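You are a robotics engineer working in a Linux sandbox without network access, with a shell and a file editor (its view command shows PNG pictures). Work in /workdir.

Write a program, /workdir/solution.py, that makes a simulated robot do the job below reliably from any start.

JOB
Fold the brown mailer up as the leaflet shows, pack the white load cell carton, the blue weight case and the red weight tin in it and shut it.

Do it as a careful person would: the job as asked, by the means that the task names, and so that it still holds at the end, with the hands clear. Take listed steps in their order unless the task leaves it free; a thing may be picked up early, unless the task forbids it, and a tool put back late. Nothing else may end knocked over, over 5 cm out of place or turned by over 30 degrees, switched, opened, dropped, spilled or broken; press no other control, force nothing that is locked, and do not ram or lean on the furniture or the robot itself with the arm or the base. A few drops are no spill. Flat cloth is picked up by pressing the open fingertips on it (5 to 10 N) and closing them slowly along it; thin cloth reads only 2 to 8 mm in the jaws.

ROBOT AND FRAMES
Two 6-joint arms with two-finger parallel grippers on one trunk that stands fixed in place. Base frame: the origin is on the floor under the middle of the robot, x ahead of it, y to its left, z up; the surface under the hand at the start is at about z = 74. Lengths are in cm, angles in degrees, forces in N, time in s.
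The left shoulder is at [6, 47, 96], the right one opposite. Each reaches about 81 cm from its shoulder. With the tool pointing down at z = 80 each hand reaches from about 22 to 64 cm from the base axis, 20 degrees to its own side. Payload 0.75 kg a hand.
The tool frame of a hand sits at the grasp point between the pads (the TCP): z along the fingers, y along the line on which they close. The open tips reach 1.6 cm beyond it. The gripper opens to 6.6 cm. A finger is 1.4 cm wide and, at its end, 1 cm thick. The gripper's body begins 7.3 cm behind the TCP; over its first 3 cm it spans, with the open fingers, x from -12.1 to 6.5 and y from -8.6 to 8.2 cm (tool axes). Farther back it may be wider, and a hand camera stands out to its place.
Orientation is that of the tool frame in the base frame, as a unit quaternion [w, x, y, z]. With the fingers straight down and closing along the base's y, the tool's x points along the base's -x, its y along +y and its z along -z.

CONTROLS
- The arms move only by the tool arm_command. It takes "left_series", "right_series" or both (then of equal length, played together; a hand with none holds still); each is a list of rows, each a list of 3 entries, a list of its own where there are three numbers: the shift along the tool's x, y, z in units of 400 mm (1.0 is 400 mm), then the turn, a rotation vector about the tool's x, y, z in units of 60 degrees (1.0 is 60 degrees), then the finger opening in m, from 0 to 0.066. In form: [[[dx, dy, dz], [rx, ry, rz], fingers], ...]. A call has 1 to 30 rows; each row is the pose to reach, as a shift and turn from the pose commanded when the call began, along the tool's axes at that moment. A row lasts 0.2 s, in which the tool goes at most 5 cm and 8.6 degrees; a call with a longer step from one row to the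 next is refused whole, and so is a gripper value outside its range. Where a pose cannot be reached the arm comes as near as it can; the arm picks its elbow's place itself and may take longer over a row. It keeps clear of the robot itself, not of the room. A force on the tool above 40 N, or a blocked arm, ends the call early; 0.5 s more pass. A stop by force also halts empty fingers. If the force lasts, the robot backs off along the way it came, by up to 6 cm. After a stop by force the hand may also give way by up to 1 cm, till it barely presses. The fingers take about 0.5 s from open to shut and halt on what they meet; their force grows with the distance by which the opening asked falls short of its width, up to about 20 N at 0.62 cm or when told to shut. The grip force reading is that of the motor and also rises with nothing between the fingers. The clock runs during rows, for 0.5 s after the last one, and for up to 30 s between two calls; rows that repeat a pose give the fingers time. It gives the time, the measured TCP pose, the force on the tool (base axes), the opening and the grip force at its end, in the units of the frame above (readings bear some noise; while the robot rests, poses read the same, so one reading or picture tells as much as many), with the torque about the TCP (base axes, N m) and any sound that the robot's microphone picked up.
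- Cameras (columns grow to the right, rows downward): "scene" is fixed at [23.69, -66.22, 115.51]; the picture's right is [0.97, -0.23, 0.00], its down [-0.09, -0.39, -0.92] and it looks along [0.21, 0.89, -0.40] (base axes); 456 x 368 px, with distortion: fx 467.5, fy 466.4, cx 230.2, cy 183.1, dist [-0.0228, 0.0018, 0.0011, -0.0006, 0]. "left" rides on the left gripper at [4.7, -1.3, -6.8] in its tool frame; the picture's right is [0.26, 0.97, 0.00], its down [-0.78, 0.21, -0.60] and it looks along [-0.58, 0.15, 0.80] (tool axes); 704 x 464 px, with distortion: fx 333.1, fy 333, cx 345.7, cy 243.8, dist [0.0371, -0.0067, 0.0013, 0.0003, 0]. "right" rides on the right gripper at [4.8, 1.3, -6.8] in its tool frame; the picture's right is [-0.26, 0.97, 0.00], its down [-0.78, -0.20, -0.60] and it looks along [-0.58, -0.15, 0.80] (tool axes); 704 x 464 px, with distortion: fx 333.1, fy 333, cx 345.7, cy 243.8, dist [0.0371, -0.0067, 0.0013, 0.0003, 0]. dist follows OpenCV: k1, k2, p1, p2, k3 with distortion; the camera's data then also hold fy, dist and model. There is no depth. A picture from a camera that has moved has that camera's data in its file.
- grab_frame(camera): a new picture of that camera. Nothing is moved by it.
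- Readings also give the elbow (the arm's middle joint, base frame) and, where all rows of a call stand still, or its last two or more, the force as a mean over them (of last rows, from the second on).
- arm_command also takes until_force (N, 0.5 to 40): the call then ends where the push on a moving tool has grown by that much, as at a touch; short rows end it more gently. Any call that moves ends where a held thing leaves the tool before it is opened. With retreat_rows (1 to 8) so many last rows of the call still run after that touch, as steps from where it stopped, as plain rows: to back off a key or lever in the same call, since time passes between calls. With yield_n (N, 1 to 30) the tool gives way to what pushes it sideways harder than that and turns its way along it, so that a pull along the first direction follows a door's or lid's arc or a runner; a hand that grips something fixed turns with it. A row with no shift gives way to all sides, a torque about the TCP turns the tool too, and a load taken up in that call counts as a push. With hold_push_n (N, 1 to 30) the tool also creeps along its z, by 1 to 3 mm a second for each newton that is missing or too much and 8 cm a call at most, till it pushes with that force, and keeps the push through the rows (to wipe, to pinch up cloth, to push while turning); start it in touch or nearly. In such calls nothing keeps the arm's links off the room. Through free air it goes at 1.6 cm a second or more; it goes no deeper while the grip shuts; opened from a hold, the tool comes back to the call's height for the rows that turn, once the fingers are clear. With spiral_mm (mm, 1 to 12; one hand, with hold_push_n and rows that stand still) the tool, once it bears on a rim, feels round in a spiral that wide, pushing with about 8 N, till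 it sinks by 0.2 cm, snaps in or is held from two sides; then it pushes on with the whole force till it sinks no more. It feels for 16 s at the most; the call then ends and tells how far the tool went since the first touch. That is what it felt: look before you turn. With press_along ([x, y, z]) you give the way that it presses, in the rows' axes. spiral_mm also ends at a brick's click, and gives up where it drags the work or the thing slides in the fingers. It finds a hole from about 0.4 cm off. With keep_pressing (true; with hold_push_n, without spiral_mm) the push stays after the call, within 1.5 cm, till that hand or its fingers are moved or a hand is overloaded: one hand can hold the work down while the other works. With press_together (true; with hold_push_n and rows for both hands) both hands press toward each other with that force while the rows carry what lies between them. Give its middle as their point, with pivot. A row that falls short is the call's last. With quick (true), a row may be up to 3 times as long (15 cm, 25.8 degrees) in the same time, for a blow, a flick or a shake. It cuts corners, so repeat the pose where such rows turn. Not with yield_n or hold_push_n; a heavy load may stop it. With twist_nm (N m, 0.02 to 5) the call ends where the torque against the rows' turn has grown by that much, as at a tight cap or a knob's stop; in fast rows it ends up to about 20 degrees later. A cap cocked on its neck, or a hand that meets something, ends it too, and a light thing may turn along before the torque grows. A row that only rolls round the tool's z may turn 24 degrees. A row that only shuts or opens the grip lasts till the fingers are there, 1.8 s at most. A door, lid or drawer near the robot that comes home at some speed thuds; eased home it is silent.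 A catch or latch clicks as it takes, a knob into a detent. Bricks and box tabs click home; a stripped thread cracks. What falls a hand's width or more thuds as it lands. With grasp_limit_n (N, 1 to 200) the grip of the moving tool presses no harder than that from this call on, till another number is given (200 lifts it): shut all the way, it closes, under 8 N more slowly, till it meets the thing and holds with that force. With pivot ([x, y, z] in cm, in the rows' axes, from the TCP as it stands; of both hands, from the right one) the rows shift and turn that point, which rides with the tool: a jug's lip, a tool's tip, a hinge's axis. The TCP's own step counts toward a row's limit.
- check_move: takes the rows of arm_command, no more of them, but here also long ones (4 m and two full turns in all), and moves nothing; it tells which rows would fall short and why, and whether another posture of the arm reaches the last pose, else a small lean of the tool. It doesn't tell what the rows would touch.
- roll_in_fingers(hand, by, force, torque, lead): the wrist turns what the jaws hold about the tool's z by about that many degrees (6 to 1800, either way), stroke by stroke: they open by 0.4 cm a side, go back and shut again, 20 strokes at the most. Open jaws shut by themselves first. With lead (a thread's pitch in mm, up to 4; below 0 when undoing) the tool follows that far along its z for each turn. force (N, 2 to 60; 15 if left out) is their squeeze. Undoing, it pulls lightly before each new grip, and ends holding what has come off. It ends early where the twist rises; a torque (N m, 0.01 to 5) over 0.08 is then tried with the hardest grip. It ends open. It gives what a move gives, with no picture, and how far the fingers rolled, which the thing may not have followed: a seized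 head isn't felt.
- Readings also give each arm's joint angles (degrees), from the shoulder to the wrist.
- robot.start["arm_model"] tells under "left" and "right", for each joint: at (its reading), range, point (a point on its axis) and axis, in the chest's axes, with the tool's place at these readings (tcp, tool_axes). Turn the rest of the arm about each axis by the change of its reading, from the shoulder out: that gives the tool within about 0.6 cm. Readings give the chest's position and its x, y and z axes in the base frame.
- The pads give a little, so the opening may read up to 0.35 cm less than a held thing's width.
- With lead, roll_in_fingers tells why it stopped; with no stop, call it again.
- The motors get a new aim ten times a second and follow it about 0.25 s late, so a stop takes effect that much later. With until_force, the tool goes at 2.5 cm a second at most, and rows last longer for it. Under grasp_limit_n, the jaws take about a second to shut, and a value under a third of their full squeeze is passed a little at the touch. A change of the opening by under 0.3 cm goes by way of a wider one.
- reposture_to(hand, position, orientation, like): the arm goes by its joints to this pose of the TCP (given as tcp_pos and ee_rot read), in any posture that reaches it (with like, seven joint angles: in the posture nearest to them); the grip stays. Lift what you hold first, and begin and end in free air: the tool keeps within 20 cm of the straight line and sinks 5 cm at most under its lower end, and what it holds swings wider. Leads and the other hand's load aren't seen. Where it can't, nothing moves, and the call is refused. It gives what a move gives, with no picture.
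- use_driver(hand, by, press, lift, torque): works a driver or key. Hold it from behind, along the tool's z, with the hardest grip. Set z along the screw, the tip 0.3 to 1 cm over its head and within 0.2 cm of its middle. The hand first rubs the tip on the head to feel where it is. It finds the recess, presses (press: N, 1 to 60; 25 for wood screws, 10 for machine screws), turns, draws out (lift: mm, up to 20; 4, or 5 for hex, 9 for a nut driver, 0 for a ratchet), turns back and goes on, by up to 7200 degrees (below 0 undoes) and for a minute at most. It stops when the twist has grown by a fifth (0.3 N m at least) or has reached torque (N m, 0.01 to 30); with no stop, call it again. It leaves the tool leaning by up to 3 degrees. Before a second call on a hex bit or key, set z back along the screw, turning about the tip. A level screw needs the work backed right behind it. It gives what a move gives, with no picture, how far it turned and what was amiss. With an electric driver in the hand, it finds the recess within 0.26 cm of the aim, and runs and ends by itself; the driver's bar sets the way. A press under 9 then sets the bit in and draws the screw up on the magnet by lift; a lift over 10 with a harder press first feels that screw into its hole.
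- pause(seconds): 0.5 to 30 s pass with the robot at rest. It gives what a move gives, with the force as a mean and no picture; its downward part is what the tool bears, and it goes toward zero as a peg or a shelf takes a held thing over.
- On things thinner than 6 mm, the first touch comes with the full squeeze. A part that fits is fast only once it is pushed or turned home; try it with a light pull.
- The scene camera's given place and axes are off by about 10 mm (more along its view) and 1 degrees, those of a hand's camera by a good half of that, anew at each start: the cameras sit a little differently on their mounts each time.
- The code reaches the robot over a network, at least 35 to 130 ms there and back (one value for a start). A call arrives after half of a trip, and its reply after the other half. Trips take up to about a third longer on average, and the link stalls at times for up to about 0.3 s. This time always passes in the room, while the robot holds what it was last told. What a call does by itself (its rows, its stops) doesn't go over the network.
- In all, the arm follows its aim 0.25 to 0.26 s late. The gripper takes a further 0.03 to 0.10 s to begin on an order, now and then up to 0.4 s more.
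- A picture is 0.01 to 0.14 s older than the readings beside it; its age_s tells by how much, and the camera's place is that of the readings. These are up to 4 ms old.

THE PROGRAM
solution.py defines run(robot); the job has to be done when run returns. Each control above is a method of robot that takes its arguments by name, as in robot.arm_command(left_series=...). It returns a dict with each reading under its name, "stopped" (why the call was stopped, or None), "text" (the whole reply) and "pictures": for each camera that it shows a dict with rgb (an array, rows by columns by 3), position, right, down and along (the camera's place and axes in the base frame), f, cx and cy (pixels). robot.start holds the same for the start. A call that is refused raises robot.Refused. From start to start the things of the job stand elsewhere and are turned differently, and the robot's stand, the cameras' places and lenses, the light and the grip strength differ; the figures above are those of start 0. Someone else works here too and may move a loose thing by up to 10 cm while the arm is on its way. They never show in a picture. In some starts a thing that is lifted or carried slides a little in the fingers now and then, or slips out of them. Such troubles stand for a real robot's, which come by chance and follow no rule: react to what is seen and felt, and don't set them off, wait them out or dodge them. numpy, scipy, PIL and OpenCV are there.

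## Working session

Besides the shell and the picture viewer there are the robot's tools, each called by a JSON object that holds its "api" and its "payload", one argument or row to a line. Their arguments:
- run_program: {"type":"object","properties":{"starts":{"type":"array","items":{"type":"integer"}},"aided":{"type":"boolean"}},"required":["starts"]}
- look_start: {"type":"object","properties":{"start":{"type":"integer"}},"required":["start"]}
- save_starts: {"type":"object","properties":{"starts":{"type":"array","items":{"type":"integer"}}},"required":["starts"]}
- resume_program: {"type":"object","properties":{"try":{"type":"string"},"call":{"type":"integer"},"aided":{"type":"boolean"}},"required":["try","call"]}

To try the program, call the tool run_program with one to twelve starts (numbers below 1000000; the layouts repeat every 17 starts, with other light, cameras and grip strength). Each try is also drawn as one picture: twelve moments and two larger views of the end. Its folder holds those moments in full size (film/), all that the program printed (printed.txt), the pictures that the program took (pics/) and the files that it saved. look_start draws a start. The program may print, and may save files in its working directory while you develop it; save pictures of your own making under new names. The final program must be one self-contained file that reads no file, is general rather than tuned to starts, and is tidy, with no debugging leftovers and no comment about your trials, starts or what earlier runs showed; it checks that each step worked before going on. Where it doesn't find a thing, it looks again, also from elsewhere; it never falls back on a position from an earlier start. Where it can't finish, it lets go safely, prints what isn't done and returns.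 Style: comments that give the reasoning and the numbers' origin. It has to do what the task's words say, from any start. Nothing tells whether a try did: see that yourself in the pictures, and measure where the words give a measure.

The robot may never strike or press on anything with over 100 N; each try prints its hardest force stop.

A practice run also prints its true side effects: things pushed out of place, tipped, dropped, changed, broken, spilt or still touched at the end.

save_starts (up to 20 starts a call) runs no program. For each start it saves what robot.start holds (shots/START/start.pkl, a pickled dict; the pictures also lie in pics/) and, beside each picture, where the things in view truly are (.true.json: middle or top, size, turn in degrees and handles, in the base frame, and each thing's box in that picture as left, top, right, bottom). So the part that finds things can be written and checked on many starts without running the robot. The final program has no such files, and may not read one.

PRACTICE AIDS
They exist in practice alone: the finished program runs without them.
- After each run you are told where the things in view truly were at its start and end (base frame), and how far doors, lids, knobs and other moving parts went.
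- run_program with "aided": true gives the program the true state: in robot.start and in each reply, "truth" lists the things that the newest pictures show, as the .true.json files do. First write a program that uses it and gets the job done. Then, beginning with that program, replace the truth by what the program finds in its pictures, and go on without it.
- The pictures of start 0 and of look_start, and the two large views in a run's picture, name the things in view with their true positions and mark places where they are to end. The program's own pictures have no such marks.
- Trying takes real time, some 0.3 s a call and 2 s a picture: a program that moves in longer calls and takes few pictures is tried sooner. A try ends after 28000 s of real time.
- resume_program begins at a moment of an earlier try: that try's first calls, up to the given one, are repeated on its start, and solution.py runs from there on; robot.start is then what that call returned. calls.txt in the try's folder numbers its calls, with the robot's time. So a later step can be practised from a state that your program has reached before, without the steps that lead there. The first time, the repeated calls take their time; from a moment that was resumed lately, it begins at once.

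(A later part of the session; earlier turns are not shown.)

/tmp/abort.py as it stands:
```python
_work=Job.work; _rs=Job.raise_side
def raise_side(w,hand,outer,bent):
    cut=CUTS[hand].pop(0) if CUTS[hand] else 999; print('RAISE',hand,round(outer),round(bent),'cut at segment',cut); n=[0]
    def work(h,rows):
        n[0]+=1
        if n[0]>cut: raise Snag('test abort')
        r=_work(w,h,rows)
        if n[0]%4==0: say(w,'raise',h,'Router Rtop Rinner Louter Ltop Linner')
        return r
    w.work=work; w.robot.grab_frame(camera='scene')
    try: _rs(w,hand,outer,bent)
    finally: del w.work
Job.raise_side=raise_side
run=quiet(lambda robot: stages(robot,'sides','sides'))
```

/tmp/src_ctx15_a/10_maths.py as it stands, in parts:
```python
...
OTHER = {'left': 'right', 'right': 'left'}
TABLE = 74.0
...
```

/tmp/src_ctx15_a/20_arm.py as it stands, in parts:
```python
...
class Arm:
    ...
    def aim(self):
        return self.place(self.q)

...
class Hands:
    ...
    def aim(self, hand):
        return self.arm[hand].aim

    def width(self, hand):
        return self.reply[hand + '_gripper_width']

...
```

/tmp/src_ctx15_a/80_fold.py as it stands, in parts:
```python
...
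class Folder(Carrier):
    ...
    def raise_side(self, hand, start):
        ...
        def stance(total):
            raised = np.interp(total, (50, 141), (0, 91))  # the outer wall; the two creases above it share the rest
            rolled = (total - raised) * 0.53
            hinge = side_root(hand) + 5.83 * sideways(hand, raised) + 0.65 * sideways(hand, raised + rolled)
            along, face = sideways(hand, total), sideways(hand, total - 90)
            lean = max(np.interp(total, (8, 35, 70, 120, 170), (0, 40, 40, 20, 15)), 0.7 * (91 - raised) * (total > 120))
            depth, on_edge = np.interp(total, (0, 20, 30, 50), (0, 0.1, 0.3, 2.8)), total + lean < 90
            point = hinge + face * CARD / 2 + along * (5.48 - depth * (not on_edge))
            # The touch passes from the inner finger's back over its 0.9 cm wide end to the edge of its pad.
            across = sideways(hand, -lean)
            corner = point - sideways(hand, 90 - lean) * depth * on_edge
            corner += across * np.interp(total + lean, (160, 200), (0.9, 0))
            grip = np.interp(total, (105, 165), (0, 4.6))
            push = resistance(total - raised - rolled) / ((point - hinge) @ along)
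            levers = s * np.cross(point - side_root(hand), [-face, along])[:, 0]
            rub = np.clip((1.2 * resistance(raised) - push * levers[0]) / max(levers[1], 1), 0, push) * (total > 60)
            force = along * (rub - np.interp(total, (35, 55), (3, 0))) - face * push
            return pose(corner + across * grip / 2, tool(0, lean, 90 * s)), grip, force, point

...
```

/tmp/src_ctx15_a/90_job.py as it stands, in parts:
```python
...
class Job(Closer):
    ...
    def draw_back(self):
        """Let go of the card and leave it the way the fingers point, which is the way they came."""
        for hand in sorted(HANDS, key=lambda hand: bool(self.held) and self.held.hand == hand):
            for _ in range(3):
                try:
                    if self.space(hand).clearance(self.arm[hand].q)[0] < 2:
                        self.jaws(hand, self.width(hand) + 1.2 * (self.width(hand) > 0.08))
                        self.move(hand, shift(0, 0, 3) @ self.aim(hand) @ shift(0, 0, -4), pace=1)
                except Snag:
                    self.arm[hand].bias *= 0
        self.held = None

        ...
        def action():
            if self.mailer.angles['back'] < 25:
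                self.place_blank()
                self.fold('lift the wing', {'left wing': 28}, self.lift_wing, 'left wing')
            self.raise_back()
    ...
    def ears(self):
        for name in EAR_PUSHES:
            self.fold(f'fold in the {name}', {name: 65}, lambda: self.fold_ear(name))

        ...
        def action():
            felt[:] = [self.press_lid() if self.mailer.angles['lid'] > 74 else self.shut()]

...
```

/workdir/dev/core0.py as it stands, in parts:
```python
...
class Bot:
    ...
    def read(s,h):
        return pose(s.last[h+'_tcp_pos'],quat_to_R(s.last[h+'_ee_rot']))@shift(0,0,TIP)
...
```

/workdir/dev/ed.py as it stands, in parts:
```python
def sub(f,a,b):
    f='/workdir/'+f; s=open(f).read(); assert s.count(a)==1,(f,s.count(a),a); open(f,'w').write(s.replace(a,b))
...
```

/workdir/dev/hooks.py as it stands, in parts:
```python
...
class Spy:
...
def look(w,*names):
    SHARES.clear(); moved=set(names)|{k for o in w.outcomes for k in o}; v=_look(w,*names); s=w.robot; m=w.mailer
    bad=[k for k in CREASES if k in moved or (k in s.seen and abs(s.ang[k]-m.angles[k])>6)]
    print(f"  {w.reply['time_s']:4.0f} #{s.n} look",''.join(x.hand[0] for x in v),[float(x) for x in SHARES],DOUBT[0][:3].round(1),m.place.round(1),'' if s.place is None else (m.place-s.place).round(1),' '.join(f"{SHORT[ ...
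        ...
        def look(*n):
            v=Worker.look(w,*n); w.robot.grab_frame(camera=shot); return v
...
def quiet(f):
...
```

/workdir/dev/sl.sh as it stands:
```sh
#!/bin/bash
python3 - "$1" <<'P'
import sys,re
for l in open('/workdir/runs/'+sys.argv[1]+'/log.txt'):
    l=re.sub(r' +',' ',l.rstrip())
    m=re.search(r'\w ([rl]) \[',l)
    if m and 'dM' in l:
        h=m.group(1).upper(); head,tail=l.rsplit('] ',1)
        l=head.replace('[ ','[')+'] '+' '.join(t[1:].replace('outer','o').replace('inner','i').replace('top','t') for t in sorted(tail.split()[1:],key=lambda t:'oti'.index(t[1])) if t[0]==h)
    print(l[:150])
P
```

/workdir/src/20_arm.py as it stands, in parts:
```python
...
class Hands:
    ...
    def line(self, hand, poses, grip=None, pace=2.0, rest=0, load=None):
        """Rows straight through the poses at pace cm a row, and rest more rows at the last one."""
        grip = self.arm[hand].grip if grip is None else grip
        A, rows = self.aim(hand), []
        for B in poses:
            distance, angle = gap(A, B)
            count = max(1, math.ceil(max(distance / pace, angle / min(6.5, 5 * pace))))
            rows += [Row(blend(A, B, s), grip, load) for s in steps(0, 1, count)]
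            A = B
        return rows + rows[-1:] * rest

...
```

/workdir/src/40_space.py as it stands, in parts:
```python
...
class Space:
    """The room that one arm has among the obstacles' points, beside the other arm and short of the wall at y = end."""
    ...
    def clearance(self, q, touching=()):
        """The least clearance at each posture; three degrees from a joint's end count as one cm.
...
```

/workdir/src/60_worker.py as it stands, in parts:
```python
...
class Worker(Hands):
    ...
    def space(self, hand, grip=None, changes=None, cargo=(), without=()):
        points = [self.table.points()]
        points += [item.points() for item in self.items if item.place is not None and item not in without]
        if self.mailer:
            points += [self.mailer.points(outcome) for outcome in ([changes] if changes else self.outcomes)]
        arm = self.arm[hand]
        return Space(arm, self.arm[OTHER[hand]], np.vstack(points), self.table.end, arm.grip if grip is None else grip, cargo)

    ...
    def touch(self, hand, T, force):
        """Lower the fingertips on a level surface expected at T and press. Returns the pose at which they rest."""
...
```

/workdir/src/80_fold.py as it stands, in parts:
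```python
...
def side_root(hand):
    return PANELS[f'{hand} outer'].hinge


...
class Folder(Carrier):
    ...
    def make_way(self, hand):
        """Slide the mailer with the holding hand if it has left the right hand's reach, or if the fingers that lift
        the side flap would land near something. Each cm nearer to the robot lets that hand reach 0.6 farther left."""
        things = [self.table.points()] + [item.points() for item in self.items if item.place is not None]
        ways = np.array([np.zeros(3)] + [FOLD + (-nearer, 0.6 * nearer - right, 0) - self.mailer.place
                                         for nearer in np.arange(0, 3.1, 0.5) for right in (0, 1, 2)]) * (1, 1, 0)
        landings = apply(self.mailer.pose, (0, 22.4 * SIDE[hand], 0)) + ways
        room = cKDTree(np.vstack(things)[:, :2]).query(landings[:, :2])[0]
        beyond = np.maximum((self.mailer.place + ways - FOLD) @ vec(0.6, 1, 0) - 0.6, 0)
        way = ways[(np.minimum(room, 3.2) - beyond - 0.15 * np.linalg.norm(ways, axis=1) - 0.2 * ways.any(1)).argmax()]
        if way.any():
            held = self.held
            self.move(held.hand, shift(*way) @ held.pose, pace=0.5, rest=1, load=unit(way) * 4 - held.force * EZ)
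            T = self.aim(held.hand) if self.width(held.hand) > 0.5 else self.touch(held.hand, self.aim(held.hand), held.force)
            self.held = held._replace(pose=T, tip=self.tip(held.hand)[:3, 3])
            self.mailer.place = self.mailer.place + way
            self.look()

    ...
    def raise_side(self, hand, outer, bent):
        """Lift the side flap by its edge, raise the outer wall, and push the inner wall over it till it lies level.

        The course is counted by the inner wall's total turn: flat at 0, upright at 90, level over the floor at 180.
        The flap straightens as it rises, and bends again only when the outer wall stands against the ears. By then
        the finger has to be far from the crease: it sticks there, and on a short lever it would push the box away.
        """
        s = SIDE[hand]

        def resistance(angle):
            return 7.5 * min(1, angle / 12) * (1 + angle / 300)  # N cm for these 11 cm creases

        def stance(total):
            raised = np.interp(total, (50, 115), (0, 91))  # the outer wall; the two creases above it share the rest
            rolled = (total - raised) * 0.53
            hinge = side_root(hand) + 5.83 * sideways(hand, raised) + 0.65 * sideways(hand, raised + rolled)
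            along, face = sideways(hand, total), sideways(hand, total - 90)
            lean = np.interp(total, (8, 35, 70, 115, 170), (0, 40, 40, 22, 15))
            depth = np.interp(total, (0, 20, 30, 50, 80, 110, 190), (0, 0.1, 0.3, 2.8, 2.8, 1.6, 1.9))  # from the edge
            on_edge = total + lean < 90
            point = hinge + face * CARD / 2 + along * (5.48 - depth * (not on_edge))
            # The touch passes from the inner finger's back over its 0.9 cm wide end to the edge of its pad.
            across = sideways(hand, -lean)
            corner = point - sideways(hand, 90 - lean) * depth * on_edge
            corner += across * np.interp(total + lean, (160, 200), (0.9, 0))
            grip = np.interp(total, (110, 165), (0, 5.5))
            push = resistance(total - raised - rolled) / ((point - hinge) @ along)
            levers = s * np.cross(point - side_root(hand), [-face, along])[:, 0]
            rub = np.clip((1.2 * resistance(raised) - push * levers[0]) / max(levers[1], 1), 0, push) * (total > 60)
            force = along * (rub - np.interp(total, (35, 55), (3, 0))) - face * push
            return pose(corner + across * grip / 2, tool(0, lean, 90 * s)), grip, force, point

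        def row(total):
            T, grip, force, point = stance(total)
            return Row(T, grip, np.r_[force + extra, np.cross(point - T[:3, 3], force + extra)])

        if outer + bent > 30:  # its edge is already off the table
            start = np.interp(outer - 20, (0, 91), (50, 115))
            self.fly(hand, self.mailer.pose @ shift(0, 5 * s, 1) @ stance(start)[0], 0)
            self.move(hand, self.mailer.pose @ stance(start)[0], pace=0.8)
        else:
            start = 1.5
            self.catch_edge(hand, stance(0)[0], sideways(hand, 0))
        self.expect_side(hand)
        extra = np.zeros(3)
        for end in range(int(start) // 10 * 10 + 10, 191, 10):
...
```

```bash
cd /workdir; dev/sl.sh $(ls runs | tail -1) | grep -v touch
```

```text
 809 #348 look r [0.95] [0.1 0.1 0.2] [40.4 7.7 0.5] [-0. 0.1 0.5]
RAISE right 0 0 cut at segment 6
 !! 363 ['row 3 (right hand): FORCE at 40 N (the readings are fr']
While trying to lock the right wall: stopped in row 3 (right hand): the force on the tool passed its limit at 40 N (the readings are from after the st
 850 #369 look l [0.9] [0.1 0.1 0.2] [40.4 7.7 0.6] [ 0. -0.2 0.6]
 864 #376 look r [0.84] [0.1 0.1 0.2] [40.3 8. 0.7] [ 0. -0. 0.7]
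RAISE right 0 0 cut at segment 11
 910 raise r [-0.3 -18.6 2.1] e [-0.3 0.6 0.1] F [-4 -6 3] g 0.0 20 o [0 6 19] dM [0.1 0. 0.3] o=12 t=10 i=13
 915 raise r [-0.1 -14.2 7. ] e [-0.1 0.6 0.3] F [0 -1 -4] g 0.0 20 o [2 1 16] dM [0.1 0. 1.3] o=50 t=14 i=13
While trying to lock the right wall: test abort.
 926 #409 look r [0.72] [0.1 0.1 0.2] [41.4 16.8 -4.4] [ 0.1 -0.3 0.6] Router 40/39 Rtop 10/8 Rinner 4/8
 944 #416 look r [0.78] [0.1 0.1 0.2] [41.4 17. -4.4] [-0. -0.1 0.6]
 960 #420 look rr [0.6, 0.61, 0.7] [0.1 0.1 0.1] [41.4 17.1 -4.7] [ 0. -0. 0.3] Lfear 95/88 Rbear 81/89 Router 39(1)
 974 #426 look r [0.72] [0.1 0.1 0.2] [40. 9.1 -1.2] [ 0. -0. -0.2] Lfear 96/88 Rbear 81/89
RAISE right 39 15 cut at segment 999
 987 raise r [0.2 -11.3 9.1] e [0.2 -0.2 -0.2] F [-6 -6 0] g 0.01 20 o [2 -1 18] dM [-0. 0. 0.2] o=73 t=9 i=8
 992 raise r [0.1 -7.8 8.6] e [0.1 0.1 0.2] F [-4 -7 3] g 3.02 0 o [0 -1 20] dM [-0. 0. 0.2] o=90 t=24 i=22
 997 raise r [0.1 -7.8 5.7] e [0.1 -0.4 -0.1] F [-4 -6 3] g 5.5 0 o [2 -4 20] dM [-0. 0. 0.2] o=88 t=68 i=21
 !! 455 ['heard: click, click']
 1037 #460 look r [0.7] [0.1 0.1 0.2] [40. 8.8 -1. ] [ 0. 0. -0.] Router 90/90 Rtop 83/83 Rinner 97/96
 1050 #465 look l [0.82] [0.1 0.1 0.2] [39.9 8.7 -1.1] [-0.1 0. -0.1] Lfear 96/88
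 1055 #468 look l [0.82] [0.1 0.1 0.2] [39.9 6.8 -0.8] [-0. -0.1 0.2] Lfear 96/88
RAISE left 1 0 cut at segment 8
1074 raise l [0.4 17.3 2.6] e [-0.4 -1.7 0.6] F [-5 1 3] g 0.0 21 o [1 -1 0] dM [0.1 0.2 -0.2] o=0 t=-0 i=-0
1079 raise l [0.6 14.1 7.4] e [0.3 -0.5 0.7] F [0 1 -4] g 0.0 20 o [4 5 0] dM [0.1 0.2 -0.2] o=0 t=-0 i=-0
While trying to lock the left wall: test abort.
 1090 #489 look l [0.9] [0.1 0.1 0.2] [38.8 7.7 0.4] [ 0.1 -0.2 0.4] Louter 4 Ltop -0 Linner 1
 1112 #495 look l [0.77] [0.1 0.1 0.2] [38.6 7.5 0.6] [-0.1 -0.1 0.6] Lfear 97/88
RAISE left 2 -1 cut at segment 9
1132 raise l [-0.6 17.6 2.5] e [-0.6 -1.5 0.4] F [-4 5 4] g 0.0 18 o [1 -4 15] dM [0.2 0.1 -0.6] o=11 t=10 i=27
1137 raise l [-0.2 14.2 7.1] e [-0.2 -0.6 0.4] F [-1 2 -5] g 0.0 19 o [-1 -4 12] dM [0.3 0.1 -1.6] o=46 t=11 i=25
While trying to lock the left wall: test abort.
 1148 #517 look l [0.85] [0.1 0.1 0.2] [39.4 7.1 -1.5] [ 0. -0.2 -0.5] Lfear 97/88 Louter 26 Ltop 4 Linner 13
 1169 #523 look l [0.72] [0.1 0.1 0.2] [39.2 6.8 -1.2] [-0.1 -0.1 -0.2] Lfear 96/88
 1174 #525 look l [0.86] [0.1 0.1 0.2] [39.4 6.7 -1.4] [ 0.1 -0.2 -0.4] Lfear 96/88 Louter 28(1)
RAISE left 28 14 cut at segment 999
1186 raise l [0.5 13. 9. ] e [0.5 -0.2 0.8] F [0 0 -5] g 0.02 20 o [-2 2 14] dM [0.1 0.2 -0.6] o=58 t=9 i=22
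1191 raise l [0.2 7.8 9.9] e [0.3 -0.2 1. ] F [-4 4 3] g 2.01 1 o [-9 -3 13] dM [-0.1 0.2 -0.6] o=79 t=17 i=37
1197 raise l [0.3 7.7 7.3] e [0.3 -0. 0.9] F [-3 2 3] g 5.5 0 o [-6 1 12] dM [-0.4 0.2 1.4] o=81 t=20 i=62
While trying to lock the left wall: the left wall does not roll in.
 1224 #556 look l [0.82] [0.1 0.1 0.2] [40.2 3.9 -0.9] [-0.1 0.1 0.1] Lfear 96/89 Louter 48/51 Ltop 45/8 Linner 33/65
 1245 #562 look l [0.71] [0.1 0.1 0.2] [40.2 3.5 -0.6] [-0.1 -0.1 0.4]
 1249 #564 look l [0.76] [0.1 0.1 0.2] [40.3 3.6 -0.6] [ 0. -0. 0.4] Louter 49(1)
RAISE left 49 73 cut at segment 999
1261 raise l [0.5 9.2 10.5] e [0.5 0. 0.6] F [-5 4 0] g 0.02 20 o [-4 1 10] dM [0.1 0. -1.4] o=50 t=8 i=65
1266 raise l [0.1 8.1 8.1] e [0.3 0.1 0.4] F [-6 4 1] g 3.97 0 o [-6 -1 10] dM [-0.1 0.1 -0.4] o=40 t=8 i=64
1272 raise l [0.3 7.1 5.8] e [0.3 -0.2 0.7] F [0 1 3] g 5.55 0 o [-6 -3 11] dM [-0.2 0.1 0.6] o=27 t=9 i=86
While trying to lock the left wall: the left wall does not roll in.
 1300 #594 look l [0.79] [0.1 0.1 0.2] [41.2 2.9 -2.1] [-0.1 0. -0.1] Lfear 96/89 Louter 38/40 Ltop 36/8 Linner 41/65
 "solution.py", line 2403, in stages
 getattr(w,name)()
 ~~~~~~~~~~~~~~~^^
 File "solution.py", line 2247, in sides
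 self.fold(f'lock the {hand} wall', {f'{hand} outer': 75, f'{hand} inner': 70}, lambda: self.roll_side(hand))
 ~~~~~~~~~^^^^^^^^^^^^^^^^^^^^^^^^^^^^^^^^^^^^^^^^^^^^^^^^^^^^^^^^^^^^^^^^^^^^^^^^^^^^^^^^^^^^^^^^^^^^^^^^^^^
 File "solution.py", line 2169, in fold
 self.pursue(aim, lambda: self.seen and all(self.mailer.angles[name] >= least for name, least in limits.items()),
 ~~~~~~~~~~~^^^^^^^^^^^^^^^^^^^^^^^^^^^^^^^^^^^^^^^^^^^^^^^^^^^^^^^^^^^^^^^^^^^^^^^^^^^^^^^^^^^^^^^^^^^^^^^^^^^^^
 lambda: self.seen and action(), lambda: self.look(*also))
 ^^^^^^^^^^^^^^^^^^^^^^^^^^^^^^^^^^^^^^^^^^^^^^^^^^^^^^^^^
 File "solution.py", line 2165, in pursue
 raise GiveUp(f'could not {aim}')
<run_path>.GiveUp: could not lock the left wall

real 511 pic time 42
```

```bash
cd /workdir; python - <<'E'
exec(open('dev/ed.py').read())
f='src/80_fold.py'
sub(f,'''The flap straightens as it rises, and bends again only when the outer wall stands against the ears. By then
        the finger has to be far from the crease: it sticks there, and on a short lever it would push the box away.
''','''The flap straightens as it rises, and bends again when the outer wall stands against the ears. The finger
        is then halfway up the inner wall: lower, it would push the box away; higher, bend the wrong crease first.
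''')
sub(f,"np.interp(total, (50, 115), (0, 91))","np.interp(total, (50, 120), (0, 91))")
sub(f,"(0, 91), (50, 115))","(0, 91), (50, 120))")
sub(f,"(8, 35, 70, 115, 170), (0, 40, 40, 22, 15)","(8, 35, 70, 120, 170), (0, 40, 40, 20, 15)")
sub(f,'''            depth = np.interp(total, (0, 20, 30, 50, 80, 110, 190), (0, 0.1, 0.3, 2.8, 2.8, 1.6, 1.9))  # from the edge
            on_edge = total + lean < 90
''','''            depth, on_edge = np.interp(total, (0, 20, 30, 50), (0, 0.1, 0.3, 2.8)), total + lean < 90
''')
sub(f,"np.interp(total, (110, 165), (0, 5.5))","np.interp(total, (110, 165), (0, 4.6))")
sub(f,'''            levers = s * np.cross(point - side_root(hand), [-face, along])[:, 0]
            rub = np.clip((1.2 * resistance(raised) - push * levers[0]) / max(levers[1], 1), 0, push) * (total > 60)
''','''            levers = s * np.cross(point - side_root(hand), [-face, along])[:, 0]
            rub = (1.2 * resistance(raised) - push * levers[0]) / max(levers[1], 1)  # keeps the outer wall up
            rub = np.clip(rub, 1.0 * (total > 120), push) * (total > 60)
''')
f='src/90_job.py'
sub(f,"lambda: self.seen and action(), lambda: self.look(*also))","lambda: self.seen and action(), lambda: self.look(*also), 6)")
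sub(f,'''        """Let go of the card and leave it the way the fingers point, which is the way they came."""''','''        """Let go of the card and leave it the way the fingers point, which is the way they came.

        A hand lower than a side flap is long may have one leaning on it, so it leaves before the holding hand does.
        """''')
sub(f,"if self.space(hand).clearance(self.arm[hand].q)[0] < 2:","if self.aim(hand)[2, 3] < TABLE + 12.5 or self.space(hand).clearance(self.arm[hand].q)[0] < 2:")
E
(echo "CUTS={'right':[11],'left':[6]}"; cat /tmp/abort.py) | dev/b.sh runs/072_start138/ck_ears.pkl
```

```text
runs/072_start138/ck_ears.pkl resume at 342
```

{"api": "resume_program", "payload": {
  "try": "072_start138",
  "call": 342,
  "aided": true
}}

```text
start 138: the program ran to its end; ended at 1103 s after 167 calls; force stops 0; side effects: none; picture: runs/085_start138/film.png
truly, at the start (base frame, cm): brown mailer middle [35.5, 30.7, 74.1], turned -105.0 degrees; white load cell carton middle [57.3, 8.0, 74.8], turned -110.0 degrees; brown mailer inside top [35.9, 30.6, 74.3], turned -105.0 degrees; blue weight case middle [28.6, -8.8, 74.8], turned 27.0 degrees; red weight tin middle [43.5, -1.4, 74.8], turned -45.0 degrees; brown mailer left outer wall middle [38.7, 42.0, 74.1], turned to -0.0 degrees (shut 90.0, open 0.0); brown mailer left wall top middle [39.5, 45.1, 74.1], turned to 0.0 degrees (shut 90.0, open 0.0); brown mailer left back ear middle [46.6, 39.0, 74.1], turned to 0.0 degrees (shut 90.0, open 0.0); brown mailer left inner wall middle [40.4, 48.2, 74.1], turned to 0.0 degrees (shut 90.0, open 0.0); brown mailer left front ear middle [30.3, 43.5, 74.1], turned to -0.0 degrees (shut 90.0, open 0.0); brown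 mailer back wall middle [43.8, 28.4, 74.1], turned to -0.0 degrees (shut 90.0, open 0.0); brown mailer left lid wing middle [54.6, 35.6, 74.1], turned to 0.0 degrees (shut 90.0, open 0.0); brown mailer front wall middle [27.3, 32.9, 74.1], turned to 0.0 degrees (shut 90.0, open 0.0); brown mailer lid middle [51.9, 26.2, 74.1], turned to -0.0 degrees (shut 90.0, open 0.0); brown mailer right inner wall middle [30.7, 13.1, 74.1], turned to 0.0 degrees (shut 90.0, open 0.0); brown mailer right wall top middle [31.6, 16.2, 74.1], turned to 0.0 degrees (shut 90.0, open 0.0)
truly, at the end (base frame, cm): brown mailer middle [40.9, 7.0, 74.1], turned -89.0 degrees; white load cell carton middle [59.1, 46.2, 74.8], turned -34.0 degrees; brown mailer inside top [41.3, 7.0, 74.3], turned -89.0 degrees; blue weight case middle [30.7, 55.4, 74.8], turned 120.0 degrees; red weight tin middle [49.7, 53.8, 74.8], turned 15.0 degrees; brown mailer left lid wing middle [50.7, 16.9, 83.7], turned to 9.4 degrees (shut 90.0, open 0.0); brown mailer tuck flap middle [57.2, 7.2, 88.4], turned to 0.0 degrees (shut 90.0, open 0.0); brown mailer lid middle [51.0, 7.1, 83.4], turned to -49.4 degrees (shut 90.0, open 0.0); brown mailer left wall top middle [40.8, 15.5, 80.0], turned to 85.0 degrees (shut 90.0, open 0.0); brown mailer left back ear middle [44.0, 15.5, 77.0], turned to 89.5 degrees (shut 90.0, open 0.0); brown mailer left inner wall middle [40.8, 15.1, 77.2], turned to 94.3 degrees (shut 90.0, open 0.0); brown mailer left outer wall middle [40.7, 15.8, 77.1], turned to 89.5 degrees (shut 90.0, open 0.0); brown mailer back wall middle [46.6, 7.1, 77.1], turned to 88.3 degrees (shut 90.0, open 0.0); brown mailer right lid wing middle [51.2, -2.7, 83.5], turned to 0.2 degrees (shut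 90.0, open 0.0); brown mailer front wall middle [35.1, 6.9, 77.0], turned to 87.8 degrees (shut 90.0, open 0.0); brown mailer right wall top middle [41.0, -1.5, 80.0], turned to 86.3 degrees (shut 90.0, open 0.0)
truly, parts that move: brown mailer left outer wall turns from 90 (shut) to 0 (open) degrees: -0 at the start, -0 to 90.4 on the way, 89.5 at the end; brown mailer left wall top turns from 90 (shut) to 0 (open) degrees: 0 at the start, 0 to 99 on the way, 85 at the end; brown mailer left back ear turns from 90 (shut) to 0 (open) degrees: 0 at the start, 0 to 94.1 on the way, 89.5 at the end; brown mailer left inner wall turns from 90 (shut) to 0 (open) degrees: 0 at the start, 0 to 109.8 on the way, 94.3 at the end; brown mailer left front ear turns from 90 (shut) to 0 (open) degrees: -0 at the start, -0 to 92 on the way, 89.5 at the end; brown mailer back wall turns from 90 (shut) to 0 (open) degrees: -0 at the start, -0 to 91.4 on the way, 88.3 at the end; brown mailer left lid wing turns from 90 (shut) to 0 (open) degrees: 0 at the start, 0 to 9.4 on the way, 9.4 at the end; brown mailer front wall turns from 90 (shut) to 0 (open) degrees: 0 at the start, 0 to 92.4 on the way, 87.8 at the end
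4
CKPT sides 509 t 1102 pics 15 cpu 52
real 269 pic time 20
```

```bash
cd /workdir; dev/sl.sh $(ls runs | tail -1) | grep -v touch
```

```text
 810 #348 look r [0.93] [0.1 0.1 0.2] [40.5 7.6 0.9] [-0. 0.1 -0.1]
RAISE right 0 0 cut at segment 11
 851 raise r [-0.2 -18.8 2. ] e [-0.2 0.4 0. ] F [-4 -6 3] g 0.01 18 o [-2 6 26] dM [0. -0. 0.1] o=13 t=10 i=11
 856 raise r [-0. -14.3 6.8] e [-0. 0.7 0.3] F [0 -1 -5] g 0.01 18 o [-4 6 24] dM [0.1 -0. 0.1] o=48 t=16 i=11
While trying to lock the right wall: test abort.
 873 #384 look r [0.81] [0.1 0.1 0.2] [40.8 7.4 1.8] [ 0. 0. -0.2] Router 39 Rtop 8 Rinner 2
 893 #391 look r [0.83] [0.1 0.1 0.2] [40.8 7.4 1.9] [ 0. 0. -0.1]
 898 #393 look r [0.74] [0.1 0.1 0.2] [40.8 7.4 1.9] [ 0. 0. -0.1] Router 40(2)
RAISE right 40 13 cut at segment 999
 911 raise r [0.2 -11.8 8.3] e [0.2 0. -0.1] F [-5 -6 1] g 0.01 21 o [-1 3 25] dM [-0. -0. 0.1] o=70 t=11 i=7
 916 raise r [0.1 -8.4 7.8] e [0.1 0.1 0. ] F [-6 -8 4] g 2.49 0 o [-4 4 24] dM [-0. -0. 0.1] o=90 t=28 i=18
 921 raise r [0.1 -8. 5.5] e [0.1 -0.1 -0.4] F [1 1 4] g 4.59 0 o [-2 -1 27] dM [-0.1 0. 0.1] o=90 t=73 i=16
 !! 422 ['heard: click, click']
 954 #427 look r [0.84] [0.1 0.1 0.2] [40.7 7.1 2.3] [0.1 0. 0.3] Lfear 93/87 Router 89/90 Rtop 69/85 Rinner 97/94
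 966 #432 look l [0.84] [0.1 0.1 0.2] [40.5 6.9 2.1] [-0.1 -0. 0.1]
RAISE left 0 0 cut at segment 6
 988 raise l [-0.1 18.8 2.2] e [-0.1 -0.5 0.2] F [-4 5 4] g 0.03 21 o [0 -6 16] dM [0.2 -0. -1.1] o=13 t=10 i=11
While trying to lock the left wall: test abort.
 1008 #457 look l [0.78] [0.1 0.1 0.2] [40.7 7. 1.3] [-0.1 -0. 0.3] Louter 2 Ltop 7 Linner 7
 1029 #463 look l [0.84] [0.1 0.1 0.2] [40.9 6.7 1.4] [ 0.1 -0.1 0.4] Lfear 94/87
RAISE left 8 8 cut at segment 999
1051 raise l [-0. 18.5 2.2] e [-0.1 -0.7 0.2] F [-4 2 3] g 0.0 21 o [2 -4 14] dM [0.2 0.1 -1.4] o=14 t=13 i=8
1056 raise l [-0.1 14.4 6.8] e [-0.1 -0.6 0.4] F [1 2 -4] g 0.0 20 o [-4 -9 13] dM [0.2 0.1 -1.4] o=47 t=17 i=10
1061 raise l [-0.1 8.7 8.4] e [-0.1 0.2 -0.2] F [-7 7 1] g 0.74 0 o [6 4 14] dM [0.1 0.1 -1.4] o=90 t=18 i=10
1066 raise l [0. 8.8 6.7] e [0. 0.4 -0.2] F [-5 5 4] g 4.15 0 o [0 -4 12] dM [0.2 0.1 -1.4] o=90 t=48 i=16
 !! 504 ['heard: click, click']
 1102 #509 look l [0.72] [0.1 0.1 0.2] [40.9 7. 0.9] [-0. -0. -0.1] Louter 91/90 Ltop 83/85 Linner 97/94
CKPT sides 509 t 1102 pics 15 cpu 52
real 269 pic time 20
```

```bash
cd /workdir; ls runs | tail -3; diff -r /tmp/src_ctx15_a src | grep -c '^[<>]'; awk 'length>124{print FILENAME": "FNR": "length}' src/*.py
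```

```text
083_start138
084_start138
085_start138
74
src/60_worker.py: 32: 126
src/80_fold.py: 267: 126
```

```bash
cd /workdir; python - <<'E'
exec(open('dev/ed.py').read())
sub('src/60_worker.py','''        arm = self.arm[hand]
        return Space(arm, self.arm[OTHER[hand]], np.vstack(points), self.table.end, arm.grip if grip is None else grip, cargo)''','''        grip = self.arm[hand].grip if grip is None else grip
        return Space(self.arm[hand], self.arm[OTHER[hand]], np.vstack(points), self.table.end, grip, cargo)''')
sub('src/80_fold.py','''            T = self.aim(held.hand) if self.width(held.hand) > 0.5 else self.touch(held.hand, self.aim(held.hand), held.force)
''','''            T = self.aim(held.hand)
            if self.width(held.hand) < 0.5:  # on the way, the joints' friction has taken up part of the fingers' push
                T = self.touch(held.hand, T, held.force)
''')
E
dev/b.sh <<'E'
run=quiet(whole)
E
```

```text
(no output)
```

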